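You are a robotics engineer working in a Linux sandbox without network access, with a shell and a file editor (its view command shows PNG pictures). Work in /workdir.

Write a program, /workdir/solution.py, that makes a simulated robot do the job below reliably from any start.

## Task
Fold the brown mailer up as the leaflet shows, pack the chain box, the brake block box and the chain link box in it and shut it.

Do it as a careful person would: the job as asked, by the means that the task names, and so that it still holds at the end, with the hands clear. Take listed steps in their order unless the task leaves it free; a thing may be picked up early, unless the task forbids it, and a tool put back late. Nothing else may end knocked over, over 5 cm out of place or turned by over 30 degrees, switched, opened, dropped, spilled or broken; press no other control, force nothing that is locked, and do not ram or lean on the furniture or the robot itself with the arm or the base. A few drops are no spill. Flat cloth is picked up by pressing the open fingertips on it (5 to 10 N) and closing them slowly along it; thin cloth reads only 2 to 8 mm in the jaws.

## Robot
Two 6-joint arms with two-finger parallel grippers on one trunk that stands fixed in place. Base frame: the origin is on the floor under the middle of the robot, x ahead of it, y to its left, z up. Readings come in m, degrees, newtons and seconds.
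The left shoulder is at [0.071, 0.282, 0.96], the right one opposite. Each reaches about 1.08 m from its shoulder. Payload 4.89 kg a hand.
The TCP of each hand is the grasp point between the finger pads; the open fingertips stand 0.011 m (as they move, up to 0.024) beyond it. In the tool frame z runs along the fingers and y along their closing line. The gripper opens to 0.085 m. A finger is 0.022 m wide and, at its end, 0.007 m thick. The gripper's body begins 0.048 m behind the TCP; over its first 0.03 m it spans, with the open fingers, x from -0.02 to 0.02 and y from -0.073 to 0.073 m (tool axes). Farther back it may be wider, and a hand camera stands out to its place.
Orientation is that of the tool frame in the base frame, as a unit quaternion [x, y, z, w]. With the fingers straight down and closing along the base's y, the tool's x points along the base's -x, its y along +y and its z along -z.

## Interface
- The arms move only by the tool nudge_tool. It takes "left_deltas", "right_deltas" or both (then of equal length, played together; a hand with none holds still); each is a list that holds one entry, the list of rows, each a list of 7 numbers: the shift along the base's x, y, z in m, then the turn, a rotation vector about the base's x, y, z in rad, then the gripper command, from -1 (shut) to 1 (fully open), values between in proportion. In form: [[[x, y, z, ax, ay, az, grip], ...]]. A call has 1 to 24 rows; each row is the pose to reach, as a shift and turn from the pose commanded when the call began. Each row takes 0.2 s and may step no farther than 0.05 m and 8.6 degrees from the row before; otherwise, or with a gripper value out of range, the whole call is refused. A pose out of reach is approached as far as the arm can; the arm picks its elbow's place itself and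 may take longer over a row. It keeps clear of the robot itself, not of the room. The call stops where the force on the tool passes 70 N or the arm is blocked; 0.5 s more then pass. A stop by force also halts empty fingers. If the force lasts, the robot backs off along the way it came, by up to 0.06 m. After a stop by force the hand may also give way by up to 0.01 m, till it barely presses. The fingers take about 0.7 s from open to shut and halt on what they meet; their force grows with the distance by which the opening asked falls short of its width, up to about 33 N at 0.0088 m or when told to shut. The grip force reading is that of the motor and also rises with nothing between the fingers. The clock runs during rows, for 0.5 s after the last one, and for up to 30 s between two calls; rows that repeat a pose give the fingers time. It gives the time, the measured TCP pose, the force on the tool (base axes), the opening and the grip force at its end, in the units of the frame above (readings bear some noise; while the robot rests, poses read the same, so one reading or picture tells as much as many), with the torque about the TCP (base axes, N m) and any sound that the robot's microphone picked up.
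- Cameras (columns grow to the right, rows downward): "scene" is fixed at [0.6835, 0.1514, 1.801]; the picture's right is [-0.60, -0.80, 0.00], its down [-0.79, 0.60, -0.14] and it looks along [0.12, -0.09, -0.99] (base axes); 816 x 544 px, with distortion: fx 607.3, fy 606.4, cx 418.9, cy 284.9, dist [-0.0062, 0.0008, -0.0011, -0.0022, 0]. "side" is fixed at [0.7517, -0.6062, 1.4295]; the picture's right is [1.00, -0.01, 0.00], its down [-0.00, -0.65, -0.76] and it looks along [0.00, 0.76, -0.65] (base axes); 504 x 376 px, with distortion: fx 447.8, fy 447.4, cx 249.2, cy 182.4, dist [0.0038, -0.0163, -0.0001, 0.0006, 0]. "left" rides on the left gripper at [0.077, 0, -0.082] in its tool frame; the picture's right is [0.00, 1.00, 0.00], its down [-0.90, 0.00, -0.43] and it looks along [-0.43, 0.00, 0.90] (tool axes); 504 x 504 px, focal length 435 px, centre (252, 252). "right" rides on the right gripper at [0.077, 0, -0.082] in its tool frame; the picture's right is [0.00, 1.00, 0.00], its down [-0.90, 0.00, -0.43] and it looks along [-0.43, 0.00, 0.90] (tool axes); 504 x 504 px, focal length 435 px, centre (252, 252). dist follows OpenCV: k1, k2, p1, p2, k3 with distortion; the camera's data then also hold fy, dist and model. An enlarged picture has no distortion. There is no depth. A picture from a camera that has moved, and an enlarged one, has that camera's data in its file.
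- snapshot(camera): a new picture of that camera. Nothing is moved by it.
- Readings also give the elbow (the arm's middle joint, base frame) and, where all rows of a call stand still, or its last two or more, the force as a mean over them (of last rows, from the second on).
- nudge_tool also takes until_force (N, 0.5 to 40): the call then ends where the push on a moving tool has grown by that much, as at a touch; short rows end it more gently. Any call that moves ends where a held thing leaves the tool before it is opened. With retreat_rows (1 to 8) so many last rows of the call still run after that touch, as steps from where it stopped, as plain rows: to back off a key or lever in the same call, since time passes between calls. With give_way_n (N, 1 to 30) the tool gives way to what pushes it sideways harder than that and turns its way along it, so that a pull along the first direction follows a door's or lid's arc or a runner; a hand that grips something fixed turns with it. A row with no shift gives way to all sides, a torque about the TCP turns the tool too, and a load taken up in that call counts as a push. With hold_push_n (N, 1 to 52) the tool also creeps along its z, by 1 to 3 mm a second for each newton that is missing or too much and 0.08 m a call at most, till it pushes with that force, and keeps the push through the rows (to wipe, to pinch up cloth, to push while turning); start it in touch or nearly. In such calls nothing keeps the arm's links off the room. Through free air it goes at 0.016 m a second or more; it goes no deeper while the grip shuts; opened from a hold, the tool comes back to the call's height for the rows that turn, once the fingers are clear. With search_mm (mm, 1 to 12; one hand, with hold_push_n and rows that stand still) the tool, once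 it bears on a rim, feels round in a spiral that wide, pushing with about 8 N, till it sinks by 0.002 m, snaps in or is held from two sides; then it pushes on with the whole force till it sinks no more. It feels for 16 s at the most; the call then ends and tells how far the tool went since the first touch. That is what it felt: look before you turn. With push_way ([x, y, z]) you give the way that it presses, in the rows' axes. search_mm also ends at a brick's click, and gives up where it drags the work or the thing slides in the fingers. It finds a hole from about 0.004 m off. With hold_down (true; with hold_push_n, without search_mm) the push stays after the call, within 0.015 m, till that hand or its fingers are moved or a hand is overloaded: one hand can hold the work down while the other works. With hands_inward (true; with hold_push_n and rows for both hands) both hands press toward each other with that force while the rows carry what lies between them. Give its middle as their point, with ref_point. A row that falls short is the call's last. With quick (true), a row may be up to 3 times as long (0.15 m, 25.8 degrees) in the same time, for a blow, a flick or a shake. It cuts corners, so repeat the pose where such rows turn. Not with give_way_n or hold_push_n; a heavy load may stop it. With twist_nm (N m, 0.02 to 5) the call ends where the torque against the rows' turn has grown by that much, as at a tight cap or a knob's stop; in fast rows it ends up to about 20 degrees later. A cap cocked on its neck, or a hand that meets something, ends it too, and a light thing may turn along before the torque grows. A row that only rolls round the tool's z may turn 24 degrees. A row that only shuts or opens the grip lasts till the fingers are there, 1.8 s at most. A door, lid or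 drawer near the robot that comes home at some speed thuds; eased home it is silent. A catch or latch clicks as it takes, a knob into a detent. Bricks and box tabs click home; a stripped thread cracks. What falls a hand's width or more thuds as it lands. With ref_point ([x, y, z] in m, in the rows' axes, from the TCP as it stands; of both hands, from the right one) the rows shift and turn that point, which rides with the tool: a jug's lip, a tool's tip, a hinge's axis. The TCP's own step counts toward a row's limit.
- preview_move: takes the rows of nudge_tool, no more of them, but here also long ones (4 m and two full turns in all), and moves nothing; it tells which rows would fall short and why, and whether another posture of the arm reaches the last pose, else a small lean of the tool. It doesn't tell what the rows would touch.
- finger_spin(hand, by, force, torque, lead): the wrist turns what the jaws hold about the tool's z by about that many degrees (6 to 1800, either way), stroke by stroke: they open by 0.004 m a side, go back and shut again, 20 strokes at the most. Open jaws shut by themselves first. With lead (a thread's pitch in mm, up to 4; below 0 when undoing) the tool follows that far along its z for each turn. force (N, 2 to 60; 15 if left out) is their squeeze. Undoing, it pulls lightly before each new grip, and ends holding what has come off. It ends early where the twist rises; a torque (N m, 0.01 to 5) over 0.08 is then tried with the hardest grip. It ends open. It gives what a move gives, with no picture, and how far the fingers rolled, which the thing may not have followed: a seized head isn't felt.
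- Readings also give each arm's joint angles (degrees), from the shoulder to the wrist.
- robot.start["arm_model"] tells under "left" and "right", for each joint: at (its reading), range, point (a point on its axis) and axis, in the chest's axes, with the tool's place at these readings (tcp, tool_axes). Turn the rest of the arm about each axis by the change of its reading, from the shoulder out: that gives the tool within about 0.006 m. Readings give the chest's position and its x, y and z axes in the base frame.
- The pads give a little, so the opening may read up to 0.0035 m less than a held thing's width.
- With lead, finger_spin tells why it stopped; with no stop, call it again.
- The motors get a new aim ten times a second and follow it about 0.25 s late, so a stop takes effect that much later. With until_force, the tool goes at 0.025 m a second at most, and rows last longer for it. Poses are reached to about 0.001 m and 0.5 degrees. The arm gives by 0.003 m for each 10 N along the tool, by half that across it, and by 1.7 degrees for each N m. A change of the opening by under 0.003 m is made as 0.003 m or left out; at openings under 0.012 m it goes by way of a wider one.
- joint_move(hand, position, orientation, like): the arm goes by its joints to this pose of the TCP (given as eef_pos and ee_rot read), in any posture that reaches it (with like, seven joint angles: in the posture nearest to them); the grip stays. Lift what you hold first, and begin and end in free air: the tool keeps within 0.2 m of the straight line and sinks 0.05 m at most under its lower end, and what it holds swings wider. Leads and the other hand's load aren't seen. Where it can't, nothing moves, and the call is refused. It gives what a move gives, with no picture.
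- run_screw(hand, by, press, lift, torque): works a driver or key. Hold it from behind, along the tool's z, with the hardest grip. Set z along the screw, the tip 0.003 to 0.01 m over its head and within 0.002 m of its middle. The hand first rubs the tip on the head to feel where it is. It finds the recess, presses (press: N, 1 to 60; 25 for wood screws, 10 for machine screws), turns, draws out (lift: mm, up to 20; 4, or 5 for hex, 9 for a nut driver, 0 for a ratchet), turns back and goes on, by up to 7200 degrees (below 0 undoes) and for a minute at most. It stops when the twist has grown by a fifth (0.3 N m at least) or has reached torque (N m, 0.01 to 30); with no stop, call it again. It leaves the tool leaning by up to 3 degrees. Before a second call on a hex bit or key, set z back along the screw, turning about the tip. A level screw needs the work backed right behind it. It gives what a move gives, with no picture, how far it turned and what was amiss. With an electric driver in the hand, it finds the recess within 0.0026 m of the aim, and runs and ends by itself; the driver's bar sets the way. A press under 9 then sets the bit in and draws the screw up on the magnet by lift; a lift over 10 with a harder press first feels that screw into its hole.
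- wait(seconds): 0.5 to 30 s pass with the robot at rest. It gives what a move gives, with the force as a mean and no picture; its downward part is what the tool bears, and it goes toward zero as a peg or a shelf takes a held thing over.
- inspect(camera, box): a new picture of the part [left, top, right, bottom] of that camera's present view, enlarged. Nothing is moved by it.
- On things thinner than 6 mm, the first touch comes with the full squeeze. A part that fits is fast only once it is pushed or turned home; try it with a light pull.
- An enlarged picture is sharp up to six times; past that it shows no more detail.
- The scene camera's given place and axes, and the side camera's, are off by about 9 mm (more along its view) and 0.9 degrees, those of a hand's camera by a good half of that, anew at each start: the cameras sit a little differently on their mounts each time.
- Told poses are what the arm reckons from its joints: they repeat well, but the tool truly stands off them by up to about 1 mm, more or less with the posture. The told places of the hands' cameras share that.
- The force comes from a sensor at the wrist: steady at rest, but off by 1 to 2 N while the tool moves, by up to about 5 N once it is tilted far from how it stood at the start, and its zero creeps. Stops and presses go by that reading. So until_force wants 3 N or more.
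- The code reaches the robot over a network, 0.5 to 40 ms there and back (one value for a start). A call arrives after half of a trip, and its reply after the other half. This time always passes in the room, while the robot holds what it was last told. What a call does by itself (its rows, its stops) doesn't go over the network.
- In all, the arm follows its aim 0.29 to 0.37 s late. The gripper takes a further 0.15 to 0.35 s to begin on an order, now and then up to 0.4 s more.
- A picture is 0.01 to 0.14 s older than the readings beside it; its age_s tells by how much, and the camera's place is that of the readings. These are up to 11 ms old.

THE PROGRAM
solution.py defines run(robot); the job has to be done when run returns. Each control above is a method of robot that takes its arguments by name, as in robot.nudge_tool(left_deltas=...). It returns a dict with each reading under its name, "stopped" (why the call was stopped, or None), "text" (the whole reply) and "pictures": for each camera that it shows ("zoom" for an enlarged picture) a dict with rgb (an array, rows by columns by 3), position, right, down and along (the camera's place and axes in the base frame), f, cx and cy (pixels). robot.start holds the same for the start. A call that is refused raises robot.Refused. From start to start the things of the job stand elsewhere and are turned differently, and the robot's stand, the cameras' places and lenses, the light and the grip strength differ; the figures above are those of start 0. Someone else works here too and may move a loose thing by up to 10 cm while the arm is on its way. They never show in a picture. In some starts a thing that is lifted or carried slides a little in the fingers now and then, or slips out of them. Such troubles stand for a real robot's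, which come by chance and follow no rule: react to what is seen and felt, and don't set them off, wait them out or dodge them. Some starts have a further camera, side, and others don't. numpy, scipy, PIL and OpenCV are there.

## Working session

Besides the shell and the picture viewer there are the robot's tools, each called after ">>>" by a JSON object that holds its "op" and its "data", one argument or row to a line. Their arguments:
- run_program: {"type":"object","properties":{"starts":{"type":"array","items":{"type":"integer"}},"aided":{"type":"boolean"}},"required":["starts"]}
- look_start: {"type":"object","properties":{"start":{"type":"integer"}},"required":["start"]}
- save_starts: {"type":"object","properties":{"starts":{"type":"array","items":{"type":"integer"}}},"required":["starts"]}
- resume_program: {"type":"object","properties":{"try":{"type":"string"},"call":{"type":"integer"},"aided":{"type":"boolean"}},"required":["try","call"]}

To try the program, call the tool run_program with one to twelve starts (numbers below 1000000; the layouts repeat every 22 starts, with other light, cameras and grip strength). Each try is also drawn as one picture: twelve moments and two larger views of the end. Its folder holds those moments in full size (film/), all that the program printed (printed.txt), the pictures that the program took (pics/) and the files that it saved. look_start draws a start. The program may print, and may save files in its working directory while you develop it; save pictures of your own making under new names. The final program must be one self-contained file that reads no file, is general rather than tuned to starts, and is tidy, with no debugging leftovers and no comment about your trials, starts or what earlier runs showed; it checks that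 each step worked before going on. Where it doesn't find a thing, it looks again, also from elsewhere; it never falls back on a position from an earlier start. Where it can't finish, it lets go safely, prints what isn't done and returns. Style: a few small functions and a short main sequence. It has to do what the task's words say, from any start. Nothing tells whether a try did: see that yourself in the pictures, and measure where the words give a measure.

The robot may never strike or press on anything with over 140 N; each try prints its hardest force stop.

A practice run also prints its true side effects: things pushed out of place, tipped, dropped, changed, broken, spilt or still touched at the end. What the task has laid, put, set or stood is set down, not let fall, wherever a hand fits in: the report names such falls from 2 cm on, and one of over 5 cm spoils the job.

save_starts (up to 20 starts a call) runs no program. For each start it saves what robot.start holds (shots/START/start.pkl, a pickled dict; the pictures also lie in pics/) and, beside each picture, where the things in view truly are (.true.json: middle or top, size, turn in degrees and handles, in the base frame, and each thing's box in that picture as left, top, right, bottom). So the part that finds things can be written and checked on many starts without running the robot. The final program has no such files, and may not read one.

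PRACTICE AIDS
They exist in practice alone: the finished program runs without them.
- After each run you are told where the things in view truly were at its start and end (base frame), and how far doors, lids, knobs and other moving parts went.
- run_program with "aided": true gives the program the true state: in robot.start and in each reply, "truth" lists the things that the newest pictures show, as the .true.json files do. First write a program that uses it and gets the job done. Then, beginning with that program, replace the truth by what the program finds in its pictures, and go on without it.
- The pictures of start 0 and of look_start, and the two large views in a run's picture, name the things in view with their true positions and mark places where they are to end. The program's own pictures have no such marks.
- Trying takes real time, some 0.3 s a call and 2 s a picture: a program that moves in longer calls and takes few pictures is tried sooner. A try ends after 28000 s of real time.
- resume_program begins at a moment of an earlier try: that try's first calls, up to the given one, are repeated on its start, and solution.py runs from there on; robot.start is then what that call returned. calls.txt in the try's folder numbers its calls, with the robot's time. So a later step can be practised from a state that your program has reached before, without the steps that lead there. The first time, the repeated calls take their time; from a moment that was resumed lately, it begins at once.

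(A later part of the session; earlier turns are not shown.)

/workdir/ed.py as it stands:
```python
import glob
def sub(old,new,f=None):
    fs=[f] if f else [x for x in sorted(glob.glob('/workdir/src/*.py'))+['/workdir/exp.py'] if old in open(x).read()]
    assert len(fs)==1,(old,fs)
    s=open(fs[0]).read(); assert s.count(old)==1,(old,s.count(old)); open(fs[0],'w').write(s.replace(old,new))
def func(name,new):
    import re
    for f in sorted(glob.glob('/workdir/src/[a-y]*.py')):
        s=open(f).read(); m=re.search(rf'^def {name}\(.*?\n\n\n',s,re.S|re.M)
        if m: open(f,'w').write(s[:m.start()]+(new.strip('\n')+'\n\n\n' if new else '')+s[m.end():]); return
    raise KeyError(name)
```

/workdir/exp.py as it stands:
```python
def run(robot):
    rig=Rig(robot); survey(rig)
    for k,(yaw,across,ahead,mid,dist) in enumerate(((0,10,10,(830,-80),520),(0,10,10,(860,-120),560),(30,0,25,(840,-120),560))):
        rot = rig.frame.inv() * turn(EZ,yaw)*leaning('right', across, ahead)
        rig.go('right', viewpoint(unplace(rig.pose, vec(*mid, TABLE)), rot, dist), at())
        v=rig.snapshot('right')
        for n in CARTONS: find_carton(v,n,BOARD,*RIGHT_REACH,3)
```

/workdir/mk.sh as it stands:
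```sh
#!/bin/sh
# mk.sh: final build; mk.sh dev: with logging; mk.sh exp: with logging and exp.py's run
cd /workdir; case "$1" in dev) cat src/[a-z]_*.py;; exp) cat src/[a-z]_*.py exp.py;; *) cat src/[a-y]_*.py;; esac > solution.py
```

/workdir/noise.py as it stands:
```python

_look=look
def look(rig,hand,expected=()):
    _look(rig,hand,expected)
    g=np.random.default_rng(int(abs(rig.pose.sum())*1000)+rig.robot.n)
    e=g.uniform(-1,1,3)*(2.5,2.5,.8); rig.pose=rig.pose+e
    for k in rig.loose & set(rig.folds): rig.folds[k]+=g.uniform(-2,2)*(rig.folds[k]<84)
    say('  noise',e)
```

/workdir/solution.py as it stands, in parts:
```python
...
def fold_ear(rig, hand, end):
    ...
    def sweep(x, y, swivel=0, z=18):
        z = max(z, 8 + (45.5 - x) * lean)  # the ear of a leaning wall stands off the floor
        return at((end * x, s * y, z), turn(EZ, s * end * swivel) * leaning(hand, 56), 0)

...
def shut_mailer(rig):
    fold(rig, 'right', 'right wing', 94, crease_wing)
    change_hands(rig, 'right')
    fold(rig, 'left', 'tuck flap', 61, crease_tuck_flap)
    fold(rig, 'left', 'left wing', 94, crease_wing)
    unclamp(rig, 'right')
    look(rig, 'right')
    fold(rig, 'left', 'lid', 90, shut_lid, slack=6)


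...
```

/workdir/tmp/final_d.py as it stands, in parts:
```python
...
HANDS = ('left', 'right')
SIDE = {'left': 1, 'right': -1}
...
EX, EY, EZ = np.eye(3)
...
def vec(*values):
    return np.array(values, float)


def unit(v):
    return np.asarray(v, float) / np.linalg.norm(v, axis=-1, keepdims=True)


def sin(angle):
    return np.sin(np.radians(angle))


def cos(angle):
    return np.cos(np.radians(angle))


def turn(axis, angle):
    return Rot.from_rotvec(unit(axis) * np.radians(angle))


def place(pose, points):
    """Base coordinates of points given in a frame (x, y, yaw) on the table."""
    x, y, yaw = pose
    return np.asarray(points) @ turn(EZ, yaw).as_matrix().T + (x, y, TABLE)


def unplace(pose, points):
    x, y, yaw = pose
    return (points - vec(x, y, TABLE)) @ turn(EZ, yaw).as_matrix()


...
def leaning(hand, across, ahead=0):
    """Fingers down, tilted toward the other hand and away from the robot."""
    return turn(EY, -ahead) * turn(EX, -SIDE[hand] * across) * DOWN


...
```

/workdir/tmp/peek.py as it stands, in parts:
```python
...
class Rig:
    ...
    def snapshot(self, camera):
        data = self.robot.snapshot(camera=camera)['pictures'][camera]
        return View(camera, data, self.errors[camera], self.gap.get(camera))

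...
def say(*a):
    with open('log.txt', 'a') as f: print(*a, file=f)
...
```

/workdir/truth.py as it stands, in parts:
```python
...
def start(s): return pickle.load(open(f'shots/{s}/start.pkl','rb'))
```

View /workdir/tmp/m.jpg

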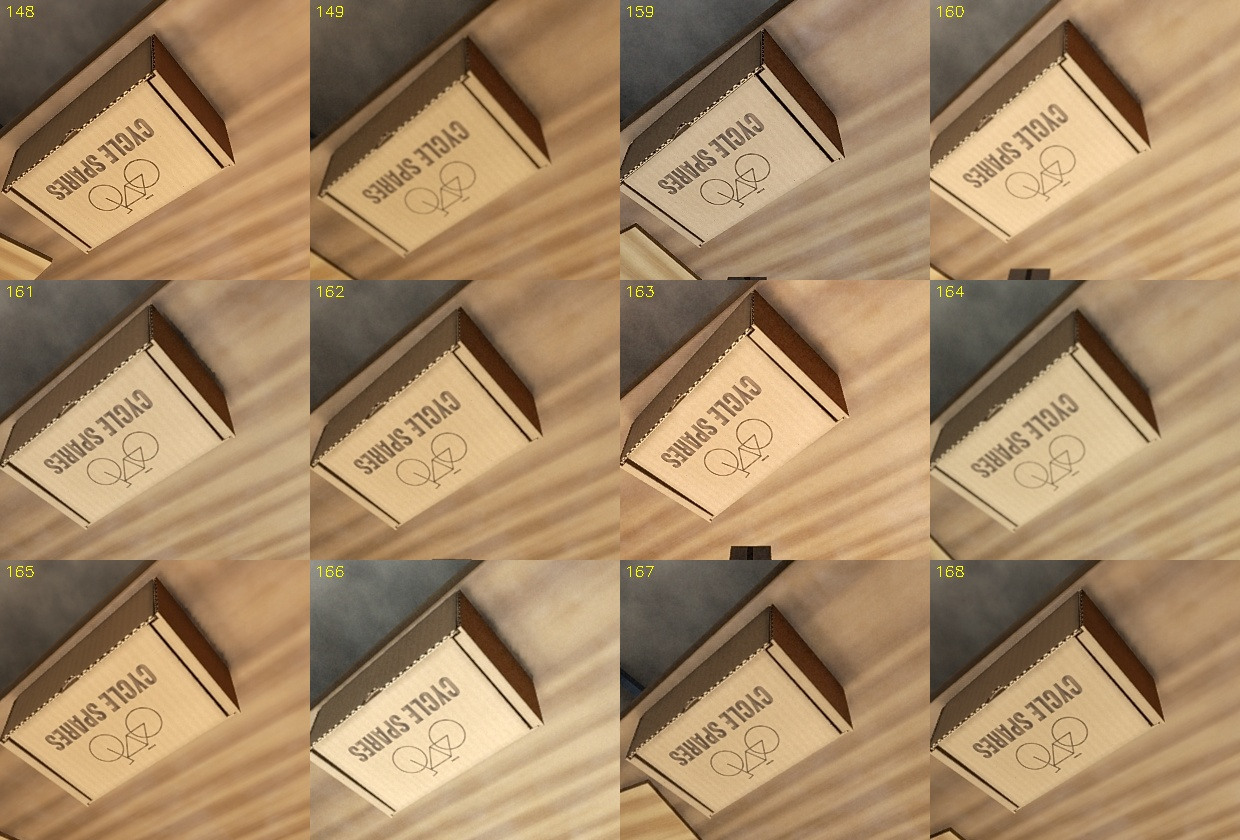

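```bash
cd /workdir && grep -H "leant" runs/*/log.txt | cut -c1-200 | tail -12; ./G 104_start163 | tail -24; for r in runs/104*; do grep "fit " $r/log.txt | tail -2 | tr '\n' ' '; echo; done
```

```text
runs/065_start13/log.txt:99 fold_ear:10 wait  rbe=164 >> the right forearm leant on something, up to 6 N
runs/065_start13/log.txt:100 fold_ear:11 R(1,-200,130) rbe=90 >> the right forearm leant on something, up to 6 N
runs/104_start167/log.txt:105 fold_ear:13 wait  >> the right forearm leant on something, up to 5 N
runs/104_start167/log.txt:106 fold_ear:14 R(1,-200,129) F(0,-2,2) >> the right forearm leant on something, up to 6 N
  fit 0.37 [672.4 204.7   3.6] l=-15 tf=64
  noise [-2.1  2.1  0.3]
288 crease_wing:7 L(103,129,102)
289 crease_wing:8 L(54,39,119)
290 crease_wing:10 wait 
291 crease_wing:11 L(40,200,155)
  fit 0.43 [674.1 203.8   2.7] l=-17 tf=60 lw=93
  noise [-1.7 -2.3 -0.2]
295 unclamp:2 R(-66,-138,121) o24.3
  fit 0.54 [672.3 203.3   2.5]
  noise [ 0.8  0.5 -0.7]
299 shut_lid:19 R(-68,-20,36)
300 shut_lid:21 L(112,15,218) o84.8
301 shut_lid:22 L(25,14,164) F(0,-1,3) o42.4
302 shut_lid:24 L(-28,16,87) F(1,0,2) o47.2
303 shut_lid:28 L(-50,15,74) F(-1,0,4) o85.1
304 shut_lid:29 L(-50,15,74) F(0,-1,4) o85.1
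305 shut_lid:30 wait 
306 shut_lid:31 L(-50,15,133) o85.1
307 shut_lid:32 R(-91,-114,324)
  fit 0.45 [669.4 208.8   7.4] l=94 tf=91
  noise [ 1.6 -1.8  0.2]
311 park:2 R(-304,-601,300)
312 park:2 L(-175,349,298)
  fit 0.58 [723.2 146.8   1.6] l=-16 tf=61   fit 0.54 [721.5 147.8   1.1] l=93 tf=84 
  fit 0.53 [669.9 215.    1.9] l=-18 tf=63   fit 0.49 [665.4 215.4   2.9] l=93 tf=84 
  fit 0.54 [668.9 233.9   3.6] l=-17 tf=61   fit 0.48 [664.3 234.1   4.2] l=93 tf=84 
  fit 0.55 [671.1 201.2  -0.1] tf=61   fit 0.47 [670.  202.2  -0.4] l=92 tf=85 
  fit 0.58 [664.  249.1   1.7] l=-18 tf=63   fit 0.49 [661.5 250.7   1.5] l=93 tf=84 
  fit 0.57 [672.7 201.5   2.1] l=-17 tf=61   fit 0.45 [669.8 202.6   2.2] l=93 tf=89 
  fit 0.54 [672.3 203.3   2.5]   fit 0.45 [669.4 208.8   7.4] l=94 tf=91 
  fit 0.59 [667.5 199.4  -0.1] l=-16 tf=61   fit 0.49 [664.5 199.9  -0.3] l=92 tf=86 
  fit 0.56 [664.2 203.3   0.2] l=-17   fit 0.43 [663.8 203.9  -0.2] l=92 tf=85 
  fit 0.51 [659.9 206.2   1.1] l=-18 tf=63   fit 0.50 [658.2 206.8   0.1] l=93 tf=82 
  fit 0.51 [670.4 205.9  -0.7] l=-17   fit 0.47 [669.4 207.4  -1.3] l=90 tf=86 
  fit 0.55 [667.  207.3   0.6] l=-17 tf=62   fit 0.49 [665.  208.    1.2] l=92 tf=85 
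```

```bash
cd /workdir; grep -ho " [lr]w=[0-9]*" runs/104*/log.txt | sort | uniq -c | tr '\n' ' '; echo; for r in runs/093*; do grep "crease_wing:[81]" $r/log.txt | grep -o " [lr]w=[0-9]*" | tr '\n' ' '; echo; done; ./G 093_start126 | tail -42
```

```text
      1  lw=93       1  lw=94       2  lw=95       8  lw=96       3  rw=94       1  rw=95       6  rw=96       2  rw=97 
 rw=172  rw=95  lw=171  lw=95 
 rw=172  rw=171  rw=95  lw=172  lw=95 
 rw=172  rw=171  rw=95  lw=171  lw=170  lw=94 
 rw=171  rw=94  lw=172  lw=95 
 rw=172  rw=95  lw=172  lw=171  lw=95 
 rw=172  rw=95  lw=172  lw=171  lw=95 
 rw=171  rw=170  rw=94  lw=171  lw=170  lw=94 
 rw=171  rw=170  rw=94  lw=172  lw=95 
 rw=171  rw=95  lw=172  lw=171  lw=95 
 rw=171  rw=95  lw=171  lw=95 
 rw=172  rw=171  rw=95  lw=172  lw=95 
 rw=172  rw=95  lw=172  lw=95 
  clb@39 1.01 [-3.7  0.4 -2.5]
260 leave_mailer:3 R(-23,-170,126) o47.9 clb=(5,-11,47)
261 look:5 R(-90,-115,323) clb=(5,-11,48)
  fit 0.42
264 crease_wing:7 R(105,-129,100) F(0,0,-3) M=0,0,0
265 crease_wing:8 R(56,-39,118) F(-1,-1,-3) cb=(1,-4,12) bbb=(7,-9,30) clb=(6,-9,47) M=2,1,1 l=-19 rw=172
266 crease_wing:10 wait  clb=(6,-9,48) rw=171
267 crease_wing:11 R(44,-200,154) F(-1,0,-4) cb=(0,-4,12) bbb=(6,-9,30) clb=(5,-10,48) M=1,1,0 l=-16 rw=95
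  fit 0.47
271 clamp:3 R(-25,-90,50) F(2,0,-3) o30.1 M=0,0,0
272 pinches:2 R(-24,-91,49) F(1,-2,-3) o9.5 riw=89
273 grip_wall:3 R(-24,-91,49) F(0,-3,12) o9.5
274 unclamp:2 L(-72,140,125) F(1,3,3) o23.4 cb=(-2,-5,12) clb=(4,-10,47) M=0,0,1 lwt=92
275 look:5 L(-90,114,323) F(1,2,2)
  fit 0.44
278 crease_tuck_flap:8 L(100,29,213) o50.4 cb=(-1,-6,12) M=0,-2,1 tf=-1
279 pinches:2 L(100,29,213) o2.8
280 crease_tuck_flap:10 L(90,29,175) F(3,7,13) o3.2 M=1,-2,1 bw=88 l=-33 tf=106
281 crease_tuck_flap:11 wait  M=0,-2,1
282 crease_tuck_flap:12 L(73,29,202) F(2,5,6) o3.2 clb=(4,-12,47) bw=90 l=-22 tf=65
283 crease_tuck_flap:13 L(74,125,202) F(1,4,4) o39.9 M=0,-1,1 l=-16 tf=62
284 look:5 L(-90,114,323) bbb=(6,-11,30) liw=88
  fit 0.49
287 crease_wing:7 L(105,129,100) F(1,4,2) clb=(4,-12,48) M=0,-1,0 fw=88
288 crease_wing:8 L(56,38,118) F(0,6,4) cb=(1,-7,12) bbb=(7,-12,30) clb=(6,-13,47) M=2,-2,-1 l=-19 lw=171 tf=61
289 crease_wing:10 wait  lw=170
290 crease_wing:11 L(44,199,155) F(1,4,2) cb=(0,-7,12) bw=89 l=-16 lw=94
291 look:5 L(-90,114,323) clb=(5,-12,48)
  fit 0.44
294 unclamp:2 R(-70,-142,120) F(2,0,-3) o23.4 cb=(-4,-6,12) bbb=(2,-11,30) clb=(1,-11,47) M=-3,-1,0 fw=89 rwt=90
  fit 0.57
298 shut_lid:19 R(-68,-20,36) F(1,0,-5) M=0,0,0
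299 shut_lid:21 L(109,15,216) o85.1
300 shut_lid:22 L(26,15,163) F(0,1,3) o42.7 l=12 rw=94 tf=111
301 shut_lid:24 L(-27,15,89) F(4,2,4) o47.6 cb=(-3,-4,12) bbb=(3,-9,30) clb=(2,-9,47) M=-2,1,1 fw=90 l=66 riw=90 tf=113
302 shut_lid:28 L(-51,15,76) F(0,-1,4) o85.1 bbb=(4,-9,30) l=89 tf=91
303 shut_lid:29 wait 
304 shut_lid:30 L(-51,15,134) o85.1 cb=(-2,-4,12) M=-1,1,1 tf=90
305 shut_lid:31 R(-90,-114,324) bw=91
  fit 0.48 tf-5
309 park:2 R(-280,-579,300) M=1,-1,0
310 park:2 L(-261,380,300)
```

```bash
cd /workdir && grep -h "fit " runs/093*/log.txt runs/080*/log.txt runs/077*/log.txt | grep -o " [a-z]*[+-][0-9]*" | grep "[a-z]" | sort | uniq -c | awk '{printf "%s:%s ",$2,$1}'; echo; ./G 104_start167 100 107; cp tmp/peek.py solution.py && cat >> solution.py <<'E'
    print([l for l in robot.start['text'].split('\n') if 'joint a' in l or 'elbow' in l])
    if 'side' in robot.start['text'] or True:
        try: robot.snapshot(camera='side')
        except Exception as e: print(e)
E
```

```text
fw-5:2 l+4:1 l-4:13 l-5:9 lbe+4:4 lbe+5:2 liw+4:29 liw-4:10 lwt-4:27 riw-4:6 rwt-4:2 tf+4:2 tf+6:2 tf-4:7 tf-5:10 tf-6:2 
  fit 0.36 [674.  320.7  -1.8] fw=74 rfe=92
  noise [ 0.6  0.4 -0.4]
103 fold_ear:10 R(113,-126,18) F(1,-2,2)
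104 fold_ear:11 R(41,-46,18) F(-1,-3,3)
105 fold_ear:13 wait  >> the right forearm leant on something, up to 5 N
106 fold_ear:14 R(1,-200,129) F(0,-2,2) >> the right forearm leant on something, up to 6 N
```

>>> {"op": "resume_program", "data": {
  "try": "104_start167",
  "call": 105,
  "aided": true
}}

```text
start 167: the program ran to its end; ended at 241 s after 7 calls; force stops 0; side effects: mailer is still touched; mailer right back ear is still touched; order chain is still touched; picture: runs/105_start167/film.png
truly, at the start (base frame, m): brown mailer middle [0.76, 0.342, 0.741], turned -99.0 degrees; chain box middle [0.695, -0.043, 0.758], turned 75.0 degrees; brown mailer inside top [0.764, 0.342, 0.743], turned -99.0 degrees; brake block box middle [0.78, -0.064, 0.758], turned 70.0 degrees; chain link box middle [0.859, -0.097, 0.757], turned 77.0 degrees; brown mailer front wall middle [0.669, 0.357, 0.741], turned to 0.0 degrees (shut 90.0, open 0.0); brown mailer left front ear middle [0.688, 0.471, 0.741], turned to -0.0 degrees (shut 90.0, open 0.0); brown mailer right front ear middle [0.651, 0.244, 0.741], turned to -0.0 degrees (shut 90.0, open 0.0); brown mailer left outer wall middle [0.781, 0.471, 0.741], turned to -0.0 degrees (shut 90.0, open 0.0); brown mailer right outer wall middle [0.739, 0.214, 0.741], turned to -0.0 degrees (shut 90.0, open 0.0); brown mailer left wall top middle [0.788, 0.51, 0.741], turned to 0.0 degrees (shut 90.0, open 0.0); brown mailer right wall top middle [0.733, 0.175, 0.741], turned to 0.0 degrees (shut 90.0, open 0.0); brown mailer left inner wall middle [0.794, 0.549, 0.741], turned to 0.0 degrees (shut 90.0, open 0.0); brown mailer back wall middle [0.852, 0.327, 0.741], turned to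 -0.0 degrees (shut 90.0, open 0.0); order board middle [0.779, -0.069, 0.744], turned 73.0 degrees; brown mailer left back ear middle [0.869, 0.441, 0.741], turned to 0.0 degrees (shut 90.0, open 0.0)
truly, at the end (base frame, m): brown mailer middle [0.672, 0.321, 0.741], turned -92.0 degrees; chain box middle [0.695, -0.043, 0.758], turned 75.0 degrees; brown mailer inside top [0.676, 0.321, 0.743], turned -92.0 degrees; brake block box middle [0.78, -0.064, 0.758], turned 70.0 degrees; chain link box middle [0.859, -0.097, 0.757], turned 77.0 degrees; brown mailer right back ear middle [0.743, 0.254, 0.773], turned to 165.7 degrees (shut 90.0, open 0.0); brown mailer front wall middle [0.607, 0.323, 0.777], turned to 75.3 degrees (shut 90.0, open 0.0); brown mailer back wall middle [0.751, 0.319, 0.771], turned to 52.6 degrees (shut 90.0, open 0.0); brown mailer right outer wall middle [0.668, 0.191, 0.741], turned to 0.0 degrees (shut 90.0, open 0.0); brown mailer right front ear middle [0.629, 0.232, 0.782], turned to 89.4 degrees (shut 90.0, open 0.0); brown mailer left front ear middle [0.634, 0.411, 0.782], turned to 92.2 degrees (shut 90.0, open 0.0); brown mailer left back ear middle [0.733, 0.408, 0.785], turned to 92.7 degrees (shut 90.0, open 0.0); brown mailer left outer wall middle [0.676, 0.451, 0.741], turned to 0.0 degrees (shut 90.0, open 0.0); brown mailer right wall top middle [0.667, 0.152, 0.741], turned to 0.0 degrees (shut 90.0, open 0.0); brown mailer right lid wing middle [0.803, 0.208, 0.843], turned to 0.0 degrees (shut 90.0, open 0.0); brown mailer lid middle [0.806, 0.317, 0.843], turned to 0.4 degrees (shut 90.0, open 0.0)
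truly, parts that move: brown mailer front wall turns from 90 (shut) to 0 (open) degrees: 0 at the start, -4.6 to 139.6 on the way, 75.3 at the end; brown mailer left front ear turns from 90 (shut) to 0 (open) degrees: -0 at the start, -9.2 to 166.9 on the way, 92.2 at the end; brown mailer right front ear turns from 90 (shut) to 0 (open) degrees: -0 at the start, -9.2 to 161.7 on the way, 89.4 at the end; brown mailer left outer wall turns from 90 (shut) to 0 (open) degrees: -0 at the start, -0 to 0.1 on the way, 0 at the end; brown mailer right outer wall turns from 90 (shut) to 0 (open) degrees: -0 at the start, -0.1 to 0.2 on the way, 0 at the end; brown mailer left wall top turns from 90 (shut) to 0 (open) degrees: 0 at the start, 0 to 9.2 on the way, 1.4 at the end; brown mailer right wall top turns from 90 (shut) to 0 (open) degrees: 0 at the start, 0 to 0 on the way, 0 at the end; brown mailer left inner wall turns from 90 (shut) to 0 (open) degrees: 0 at the start, 0 to 150.8 on the way, 89.4 at the end
[672. 321.  -2.] {'rbe': 165.7, 'fw': 75.3, 'bw': 52.6, 'row': 0.0, 'rfe': 89.4, 'lfe': 92.2, 'lbe': 92.7, 'low': 0.0, 'rwt': 0.0, 'rw': 0.0, 'l': 0.4}
chain box [  35.7 -363.    18. ] 77.0 0
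brake block box [ 121.4 -381.    18. ] 72.0 0
chain link box [ 201.5 -411.2   17. ] 79.0 0
left [ 2.9 11.2  3.3] [-0.3  0.8 30.2] 0.0
right [ 43.7 -45.8  18.4] [-0.2 -2.7  3.5] 0.0
['left_joint angles: [-13.0, 36.5, 0.0, 103.6, 134.7, 70.2, -16.4]', 'left_elbow: [0.308, 0.4701, 1.302]', 'right_joint angles: [29.9, 69.8, 0.0, 64.7, 183.2, 57.9, 64.9]', 'right_elbow: [0.4021, -0.2149, 1.1069]']
```

```bash
cd /workdir && sh mk.sh && cat > t9.py <<'E'
from dv import *
def w4(hand,pose,tip,rot):
    tip=place(pose,tip); rot=turn(EZ,pose[2])*rot
    s=SIDE[hand]; z=rot.apply(EZ); W=tip-z*(242.2+24)-vec(60,s*420,960)
    a=np.arctan2(W[1],W[0])+s*np.arcsin(127/np.hypot(*W[:2])); n=vec(-np.sin(a),np.cos(a),0)
    return unplace(pose,W-100*unit(np.cross(z,n))+vec(60,s*420,960))
for hand in HANDS:
  s=SIDE[hand]
  for pose in ((674,321,-2),(676,215,0),(726,215,0),(676,345,-3)):
   for k in (0,.25):
    print(hand,pose,k,[[round(w4(hand,pose,(end*x,s*y,18),turn(EZ,s*end*sw)*leaning(hand,56-k*sw))[2]) for x,y,sw in ((110,126,0),(42,120,0),(28,106,10),(22,70,18),(41,46,18))] for end in (-1,1)])
print(w4('right',(674,321,-2),(41,-46,18),turn(EZ,-18)*leaning('right',56)))
print([w4('left',p,(252,59,18),turn(EZ, 13) * leaning('left', 62) * turn(EZ, -30)) for p in ((674,321,-2),(676,215,0),(726,215,0))])
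E
python3 t9.py
```

```text
left (674, 321, -2) 0 [[236, 233, 237, 240, 239], [226, 229, 217, 200, 193]]
left (674, 321, -2) 0.25 [[236, 233, 243, 250, 249], [226, 229, 223, 210, 204]]
left (676, 215, 0) 0 [[226, 221, 229, 232, 231], [214, 216, 198, 173, 165]]
left (676, 215, 0) 0.25 [[226, 221, 234, 242, 240], [214, 216, 204, 186, 180]]
left (726, 215, 0) 0 [[223, 218, 227, 231, 229], [211, 214, 195, 168, 162]]
left (726, 215, 0) 0.25 [[223, 218, 232, 241, 239], [211, 214, 201, 183, 177]]
left (676, 345, -3) 0 [[238, 235, 239, 241, 240], [229, 231, 221, 205, 199]]
left (676, 345, -3) 0.25 [[238, 235, 245, 252, 251], [229, 231, 226, 215, 210]]
right (674, 321, -2) 0 [[108, 111, 128, 142, 137], [119, 115, 100, 92, 92]]
right (674, 321, -2) 0.25 [[108, 111, 140, 160, 156], [119, 115, 113, 114, 114]]
right (676, 215, 0) 0 [[127, 129, 152, 166, 160], [137, 133, 112, 99, 98]]
right (676, 215, 0) 0.25 [[127, 129, 161, 181, 176], [137, 133, 124, 121, 120]]
right (726, 215, 0) 0 [[130, 132, 154, 169, 163], [138, 135, 113, 100, 99]]
right (726, 215, 0) 0.25 [[130, 132, 164, 183, 179], [138, 135, 126, 122, 121]]
right (676, 345, -3) 0 [[104, 107, 123, 136, 131], [115, 111, 98, 91, 90]]
right (676, 345, -3) 0.25 [[104, 107, 135, 155, 151], [115, 111, 110, 113, 113]]
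[ -82.8 -291.2   91.6]
[array([111.8, 250.7, 174.4]), array([102.6, 262.6, 148.6]), array([102.1, 264. , 145.9])]
```

```bash
cd /workdir && python3 - <<'E'
from ed import *
sub('* leaning(hand, 56), 0)','* leaning(hand, 56 - swivel / 4), 0)')
sub("'right wing', 94, crease_wing)","'right wing', 94, crease_wing, slack=6)")
sub("'left wing', 94, crease_wing)","'left wing', 94, crease_wing, slack=6)")
E
sed -i 's/(2.5,2.5,.8)/(4,4,1.2)/' noise.py
cat > miss.py <<'E'

_pinches=pinches; _n={}
def pinches(rig,hand,layers):
    ok=_pinches(rig,hand,layers); f=sys._getframe(1)
    if f.f_code.co_name=='take_hold' and f.f_locals['_']==0 and int(rig.robot.start['left_eef_pos'][0]*1e4)%3==0:
        say('  forced miss'); return False
    return ok
E
sh mk.sh dev; cat noise.py miss.py >> solution.py
```

```text
(no output)
```

>>> {"op": "run_program", "data": {
  "starts": [169,170,171,172,173,174,175,176,177,178,179,189]
}}

```text
start 169: the program ran to its end; ended at 686 s after 314 calls; force stops 0; side effects: none; picture: runs/106_start169/film.png
truly, at the start (base frame, m): brown mailer middle [0.757, 0.11, 0.741], turned -81.0 degrees; chain box middle [0.899, -0.236, 0.758], turned -76.0 degrees; brown mailer inside top [0.761, 0.111, 0.743], turned -81.0 degrees; brake block box middle [0.814, -0.259, 0.758], turned -81.0 degrees; chain link box middle [0.729, -0.267, 0.757], turned -74.0 degrees; brown mailer left front ear middle [0.65, 0.211, 0.741], turned to -0.0 degrees (shut 90.0, open 0.0); brown mailer left wall top middle [0.732, 0.278, 0.741], turned to 0.0 degrees (shut 90.0, open 0.0); brown mailer left inner wall middle [0.726, 0.317, 0.741], turned to 0.0 degrees (shut 90.0, open 0.0); brown mailer left outer wall middle [0.738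, 0.239, 0.741], turned to -0.0 degrees (shut 90.0, open 0.0); order board middle [0.813, -0.254, 0.744], turned -78.0 degrees; brown mailer front wall middle [0.666, 0.097, 0.741], turned to 0.0 degrees (shut 90.0, open 0.0); brown mailer left back ear middle [0.831, 0.238, 0.741], turned to 0.0 degrees (shut 90.0, open 0.0); brown mailer back wall middle [0.85, 0.124, 0.741], turned to -0.0 degrees (shut 90.0, open 0.0); brown mailer right front ear middle [0.684, -0.017, 0.741], turned to -0.0 degrees (shut 90.0, open 0.0); brown mailer left lid wing middle [0.923, 0.246, 0.741], turned to 0.0 degrees (shut 90.0, open 0.0); brown mailer right inner wall middle [0.788, -0.096, 0.741], turned to 0.0 degrees (shut 90.0, open 0.0)
truly, at the end (base frame, m): brown mailer middle [0.668, 0.2, 0.741], turned -88.0 degrees; chain box middle [0.669, 0.19, 0.752], turned -87.0 degrees; brown mailer inside top [0.672, 0.2, 0.743], turned -88.0 degrees; brake block box middle [0.677, 0.188, 0.77], turned -179.0 degrees; chain link box middle [0.676, 0.187, 0.787], turned -178.0 degrees; brown mailer left wall top middle [0.664, 0.29, 0.814], turned to 92.4 degrees (shut 90.0, open 0.0); brown mailer left front ear middle [0.633, 0.289, 0.777], turned to 89.5 degrees (shut 90.0, open 0.0); brown mailer left outer wall middle [0.664, 0.294, 0.778], turned to 89.6 degrees (shut 90.0, open 0.0); brown mailer left lid wing middle [0.666, 0.28, 0.787], turned to 94.7 degrees (shut 90.0, open 0.0); brown mailer left inner wall middle [0.664, 0.286, 0.778], turned to 87.0 degrees (shut 90.0, open 0.0); brown mailer left back ear middle [0.695, 0.291, 0.776], turned to 89.5 degrees (shut 90.0, open 0.0)
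truly, parts that move: brown mailer left front ear turns from 90 (shut) to 0 (open) degrees: -0 at the start, -8.2 to 162.8 on the way, 89.5 at the end; brown mailer left wall top turns from 90 (shut) to 0 (open) degrees: 0 at the start, -0.3 to 94.9 on the way, 92.4 at the end; brown mailer left inner wall turns from 90 (shut) to 0 (open) degrees: 0 at the start, 0 to 150.5 on the way, 87 at the end; brown mailer left outer wall turns from 90 (shut) to 0 (open) degrees: -0 at the start, -0.1 to 90.4 on the way, 89.6 at the end; brown mailer front wall turns from 90 (shut) to 0 (open) degrees: 0 at the start, -4.5 to 139.1 on the way, 89.3 at the end; brown mailer left back ear turns from 90 (shut) to 0 (open) degrees: 0 at the start, 0 to 160.3 on the way, 89.5 at the end; brown mailer back wall turns from 90 (shut) to 0 (open) degrees: -0 at the start, -1.6 to 130 on the way, 91 at the end; brown mailer right front ear turns from 90 (shut) to 0 (open) degrees: -0 at the start, -8.2 to 166.6 on the way, 89.5 at the end
The mailer is folded, packed and shut.

start 170: the program ran to its end; ended at 707 s after 316 calls; force stops 0; side effects: none; picture: runs/106_start170/film.png
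truly, at the start (base frame, m): brown mailer middle [0.792, 0.215, 0.741], turned -79.0 degrees; chain box middle [0.753, -0.108, 0.758], turned 14.0 degrees; brown mailer inside top [0.796, 0.216, 0.743], turned -79.0 degrees; brake block box middle [0.776, -0.193, 0.758], turned 9.0 degrees; chain link box middle [0.784, -0.278, 0.757], turned 16.0 degrees; brown mailer left front ear middle [0.68, 0.311, 0.741], turned to -0.0 degrees (shut 90.0, open 0.0); order board middle [0.771, -0.194, 0.744], turned 12.0 degrees; brown mailer front wall middle [0.7, 0.198, 0.741], turned to 0.0 degrees (shut 90.0, open 0.0); brown mailer left outer wall middle [0.768, 0.343, 0.741], turned to -0.0 degrees (shut 90.0, open 0.0); brown mailer left wall top middle [0.76, 0.382, 0.741], turned to 0.0 degrees (shut 90.0, open 0.0); brown mailer left inner wall middle [0.753, 0.42, 0.741], turned to 0.0 degrees (shut 90.0, open 0.0); brown mailer left back ear middle [0.86, 0.345, 0.741], turned to 0.0 degrees (shut 90.0, open 0.0); brown mailer right front ear middle [0.723, 0.085, 0.741], turned to -0.0 degrees (shut 90.0, open 0.0); brown mailer back wall middle [0.883, 0.232, 0.741], turned to -0.0 degrees (shut 90.0, open 0.0); brown mailer right inner wall middle [0.83, 0.009, 0.741], turned to 0.0 degrees (shut 90.0, open 0.0); brown mailer right outer wall middle [0.816, 0.087, 0.741], turned to -0.0 degrees (shut 90.0, open 0.0)
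truly, at the end (base frame, m): brown mailer middle [0.723, 0.151, 0.741], turned -89.0 degrees; chain box middle [0.726, 0.143, 0.752], turned 91.0 degrees; brown mailer inside top [0.727, 0.151, 0.743], turned -89.0 degrees; brake block box middle [0.733, 0.14, 0.77], turned 3.0 degrees; chain link box middle [0.731, 0.141, 0.787], turned 2.0 degrees
truly, parts that move: brown mailer left front ear turns from 90 (shut) to 0 (open) degrees: -0 at the start, -7.1 to 170.5 on the way, 89.5 at the end; brown mailer front wall turns from 90 (shut) to 0 (open) degrees: 0 at the start, -4.5 to 138.5 on the way, 89.3 at the end; brown mailer left outer wall turns from 90 (shut) to 0 (open) degrees: -0 at the start, -0.1 to 90.4 on the way, 89.6 at the end; brown mailer left wall top turns from 90 (shut) to 0 (open) degrees: 0 at the start, -0.3 to 94.4 on the way, 91.8 at the end; brown mailer left inner wall turns from 90 (shut) to 0 (open) degrees: 0 at the start, 0 to 148.9 on the way, 87.6 at the end; brown mailer left back ear turns from 90 (shut) to 0 (open) degrees: 0 at the start, 0 to 158.4 on the way, 89.5 at the end; brown mailer right front ear turns from 90 (shut) to 0 (open) degrees: -0 at the start, -7.1 to 162.7 on the way, 89.5 at the end; brown mailer back wall turns from 90 (shut) to 0 (open) degrees: -0 at the start, -1.3 to 131.1 on the way, 91 at the end
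The mailer is folded, packed and shut.

start 171: the program ran to its end; ended at 762 s after 354 calls; force stops 0; side effects: none; picture: runs/106_start171/film.png
truly, at the start (base frame, m): brown mailer middle [0.748, 0.27, 0.741], turned -97.0 degrees; chain box middle [0.705, -0.097, 0.758], turned 91.0 degrees; brown mailer inside top [0.752, 0.27, 0.743], turned -97.0 degrees; brake block box middle [0.793, -0.093, 0.758], turned 86.0 degrees; chain link box middle [0.878, -0.103, 0.757], turned 93.0 degrees; brown mailer left front ear middle [0.672, 0.397, 0.741], turned to -0.0 degrees (shut 90.0, open 0.0); brown mailer front wall middle [0.656, 0.282, 0.741], turned to 0.0 degrees (shut 90.0, open 0.0); brown mailer left outer wall middle [0.765, 0.399, 0.741], turned to -0.0 degrees (shut 90.0, open 0.0); brown mailer left wall top middle [0.77, 0.439, 0.741], turned to 0.0 degrees (shut 90.0, open 0.0); brown mailer left inner wall middle [0.775, 0.478, 0.741], turned to 0.0 degrees (shut 90.0, open 0.0); brown mailer right front ear middle [0.643, 0.168, 0.741], turned to -0.0 degrees (shut 90.0, open 0.0); brown mailer left back ear middle [0.854, 0.373, 0.741], turned to 0.0 degrees (shut 90.0, open 0.0); brown mailer back wall middle [0.841, 0.258, 0.741], turned to -0.0 degrees (shut 90.0, open 0.0); brown mailer right outer wall middle [0.732, 0.142, 0.741], turned to -0.0 degrees (shut 90.0, open 0.0); brown mailer right wall top middle [0.726, 0.102, 0.741], turned to 0.0 degrees (shut 90.0, open 0.0); order board middle [0.793, -0.098, 0.744], turned 89.0 degrees
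truly, at the end (base frame, m): brown mailer middle [0.672, 0.209, 0.741], turned -91.0 degrees; chain box middle [0.671, 0.202, 0.752], turned 86.0 degrees; brown mailer inside top [0.676, 0.209, 0.743], turned -91.0 degrees; brake block box middle [0.675, 0.202, 0.77], turned -1.0 degrees; chain link box middle [0.677, 0.201, 0.787], turned -2.0 degrees; brown mailer left wall top middle [0.674, 0.3, 0.814], turned to 91.1 degrees (shut 90.0, open 0.0); brown mailer left front ear middle [0.642, 0.3, 0.777], turned to 89.5 degrees (shut 90.0, open 0.0); brown mailer left outer wall middle [0.674, 0.303, 0.778], turned to 89.6 degrees (shut 90.0, open 0.0); brown mailer left lid wing middle [0.675, 0.289, 0.786], turned to 94.8 degrees (shut 90.0, open 0.0); brown mailer left inner wall middle [0.674, 0.296, 0.778], turned to 88.3 degrees (shut 90.0, open 0.0); brown mailer left back ear middle [0.704, 0.299, 0.776], turned to 89.5 degrees (shut 90.0, open 0.0)
truly, parts that move: brown mailer left front ear turns from 90 (shut) to 0 (open) degrees: -0 at the start, -6.3 to 161.9 on the way, 89.5 at the end; brown mailer front wall turns from 90 (shut) to 0 (open) degrees: 0 at the start, -4.1 to 138.2 on the way, 89.3 at the end; brown mailer left outer wall turns from 90 (shut) to 0 (open) degrees: -0 at the start, -0.2 to 90.4 on the way, 89.6 at the end; brown mailer left wall top turns from 90 (shut) to 0 (open) degrees: 0 at the start, -0.3 to 94.8 on the way, 91.1 at the end; brown mailer left inner wall turns from 90 (shut) to 0 (open) degrees: 0 at the start, 0 to 152.5 on the way, 88.3 at the end; brown mailer right front ear turns from 90 (shut) to 0 (open) degrees: -0 at the start, -6.3 to 162.6 on the way, 89.5 at the end; brown mailer left back ear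 turns from 90 (shut) to 0 (open) degrees: 0 at the start, 0 to 161.3 on the way, 89.5 at the end; brown mailer back wall turns from 90 (shut) to 0 (open) degrees: -0 at the start, -0.8 to 129.9 on the way, 91 at the end
Looking again: the chain link box has moved.
The mailer is folded, packed and shut.

start 172: the program ran to its end; ended at 711 s after 327 calls; force stops 0; side effects: none; picture: runs/106_start172/film.png
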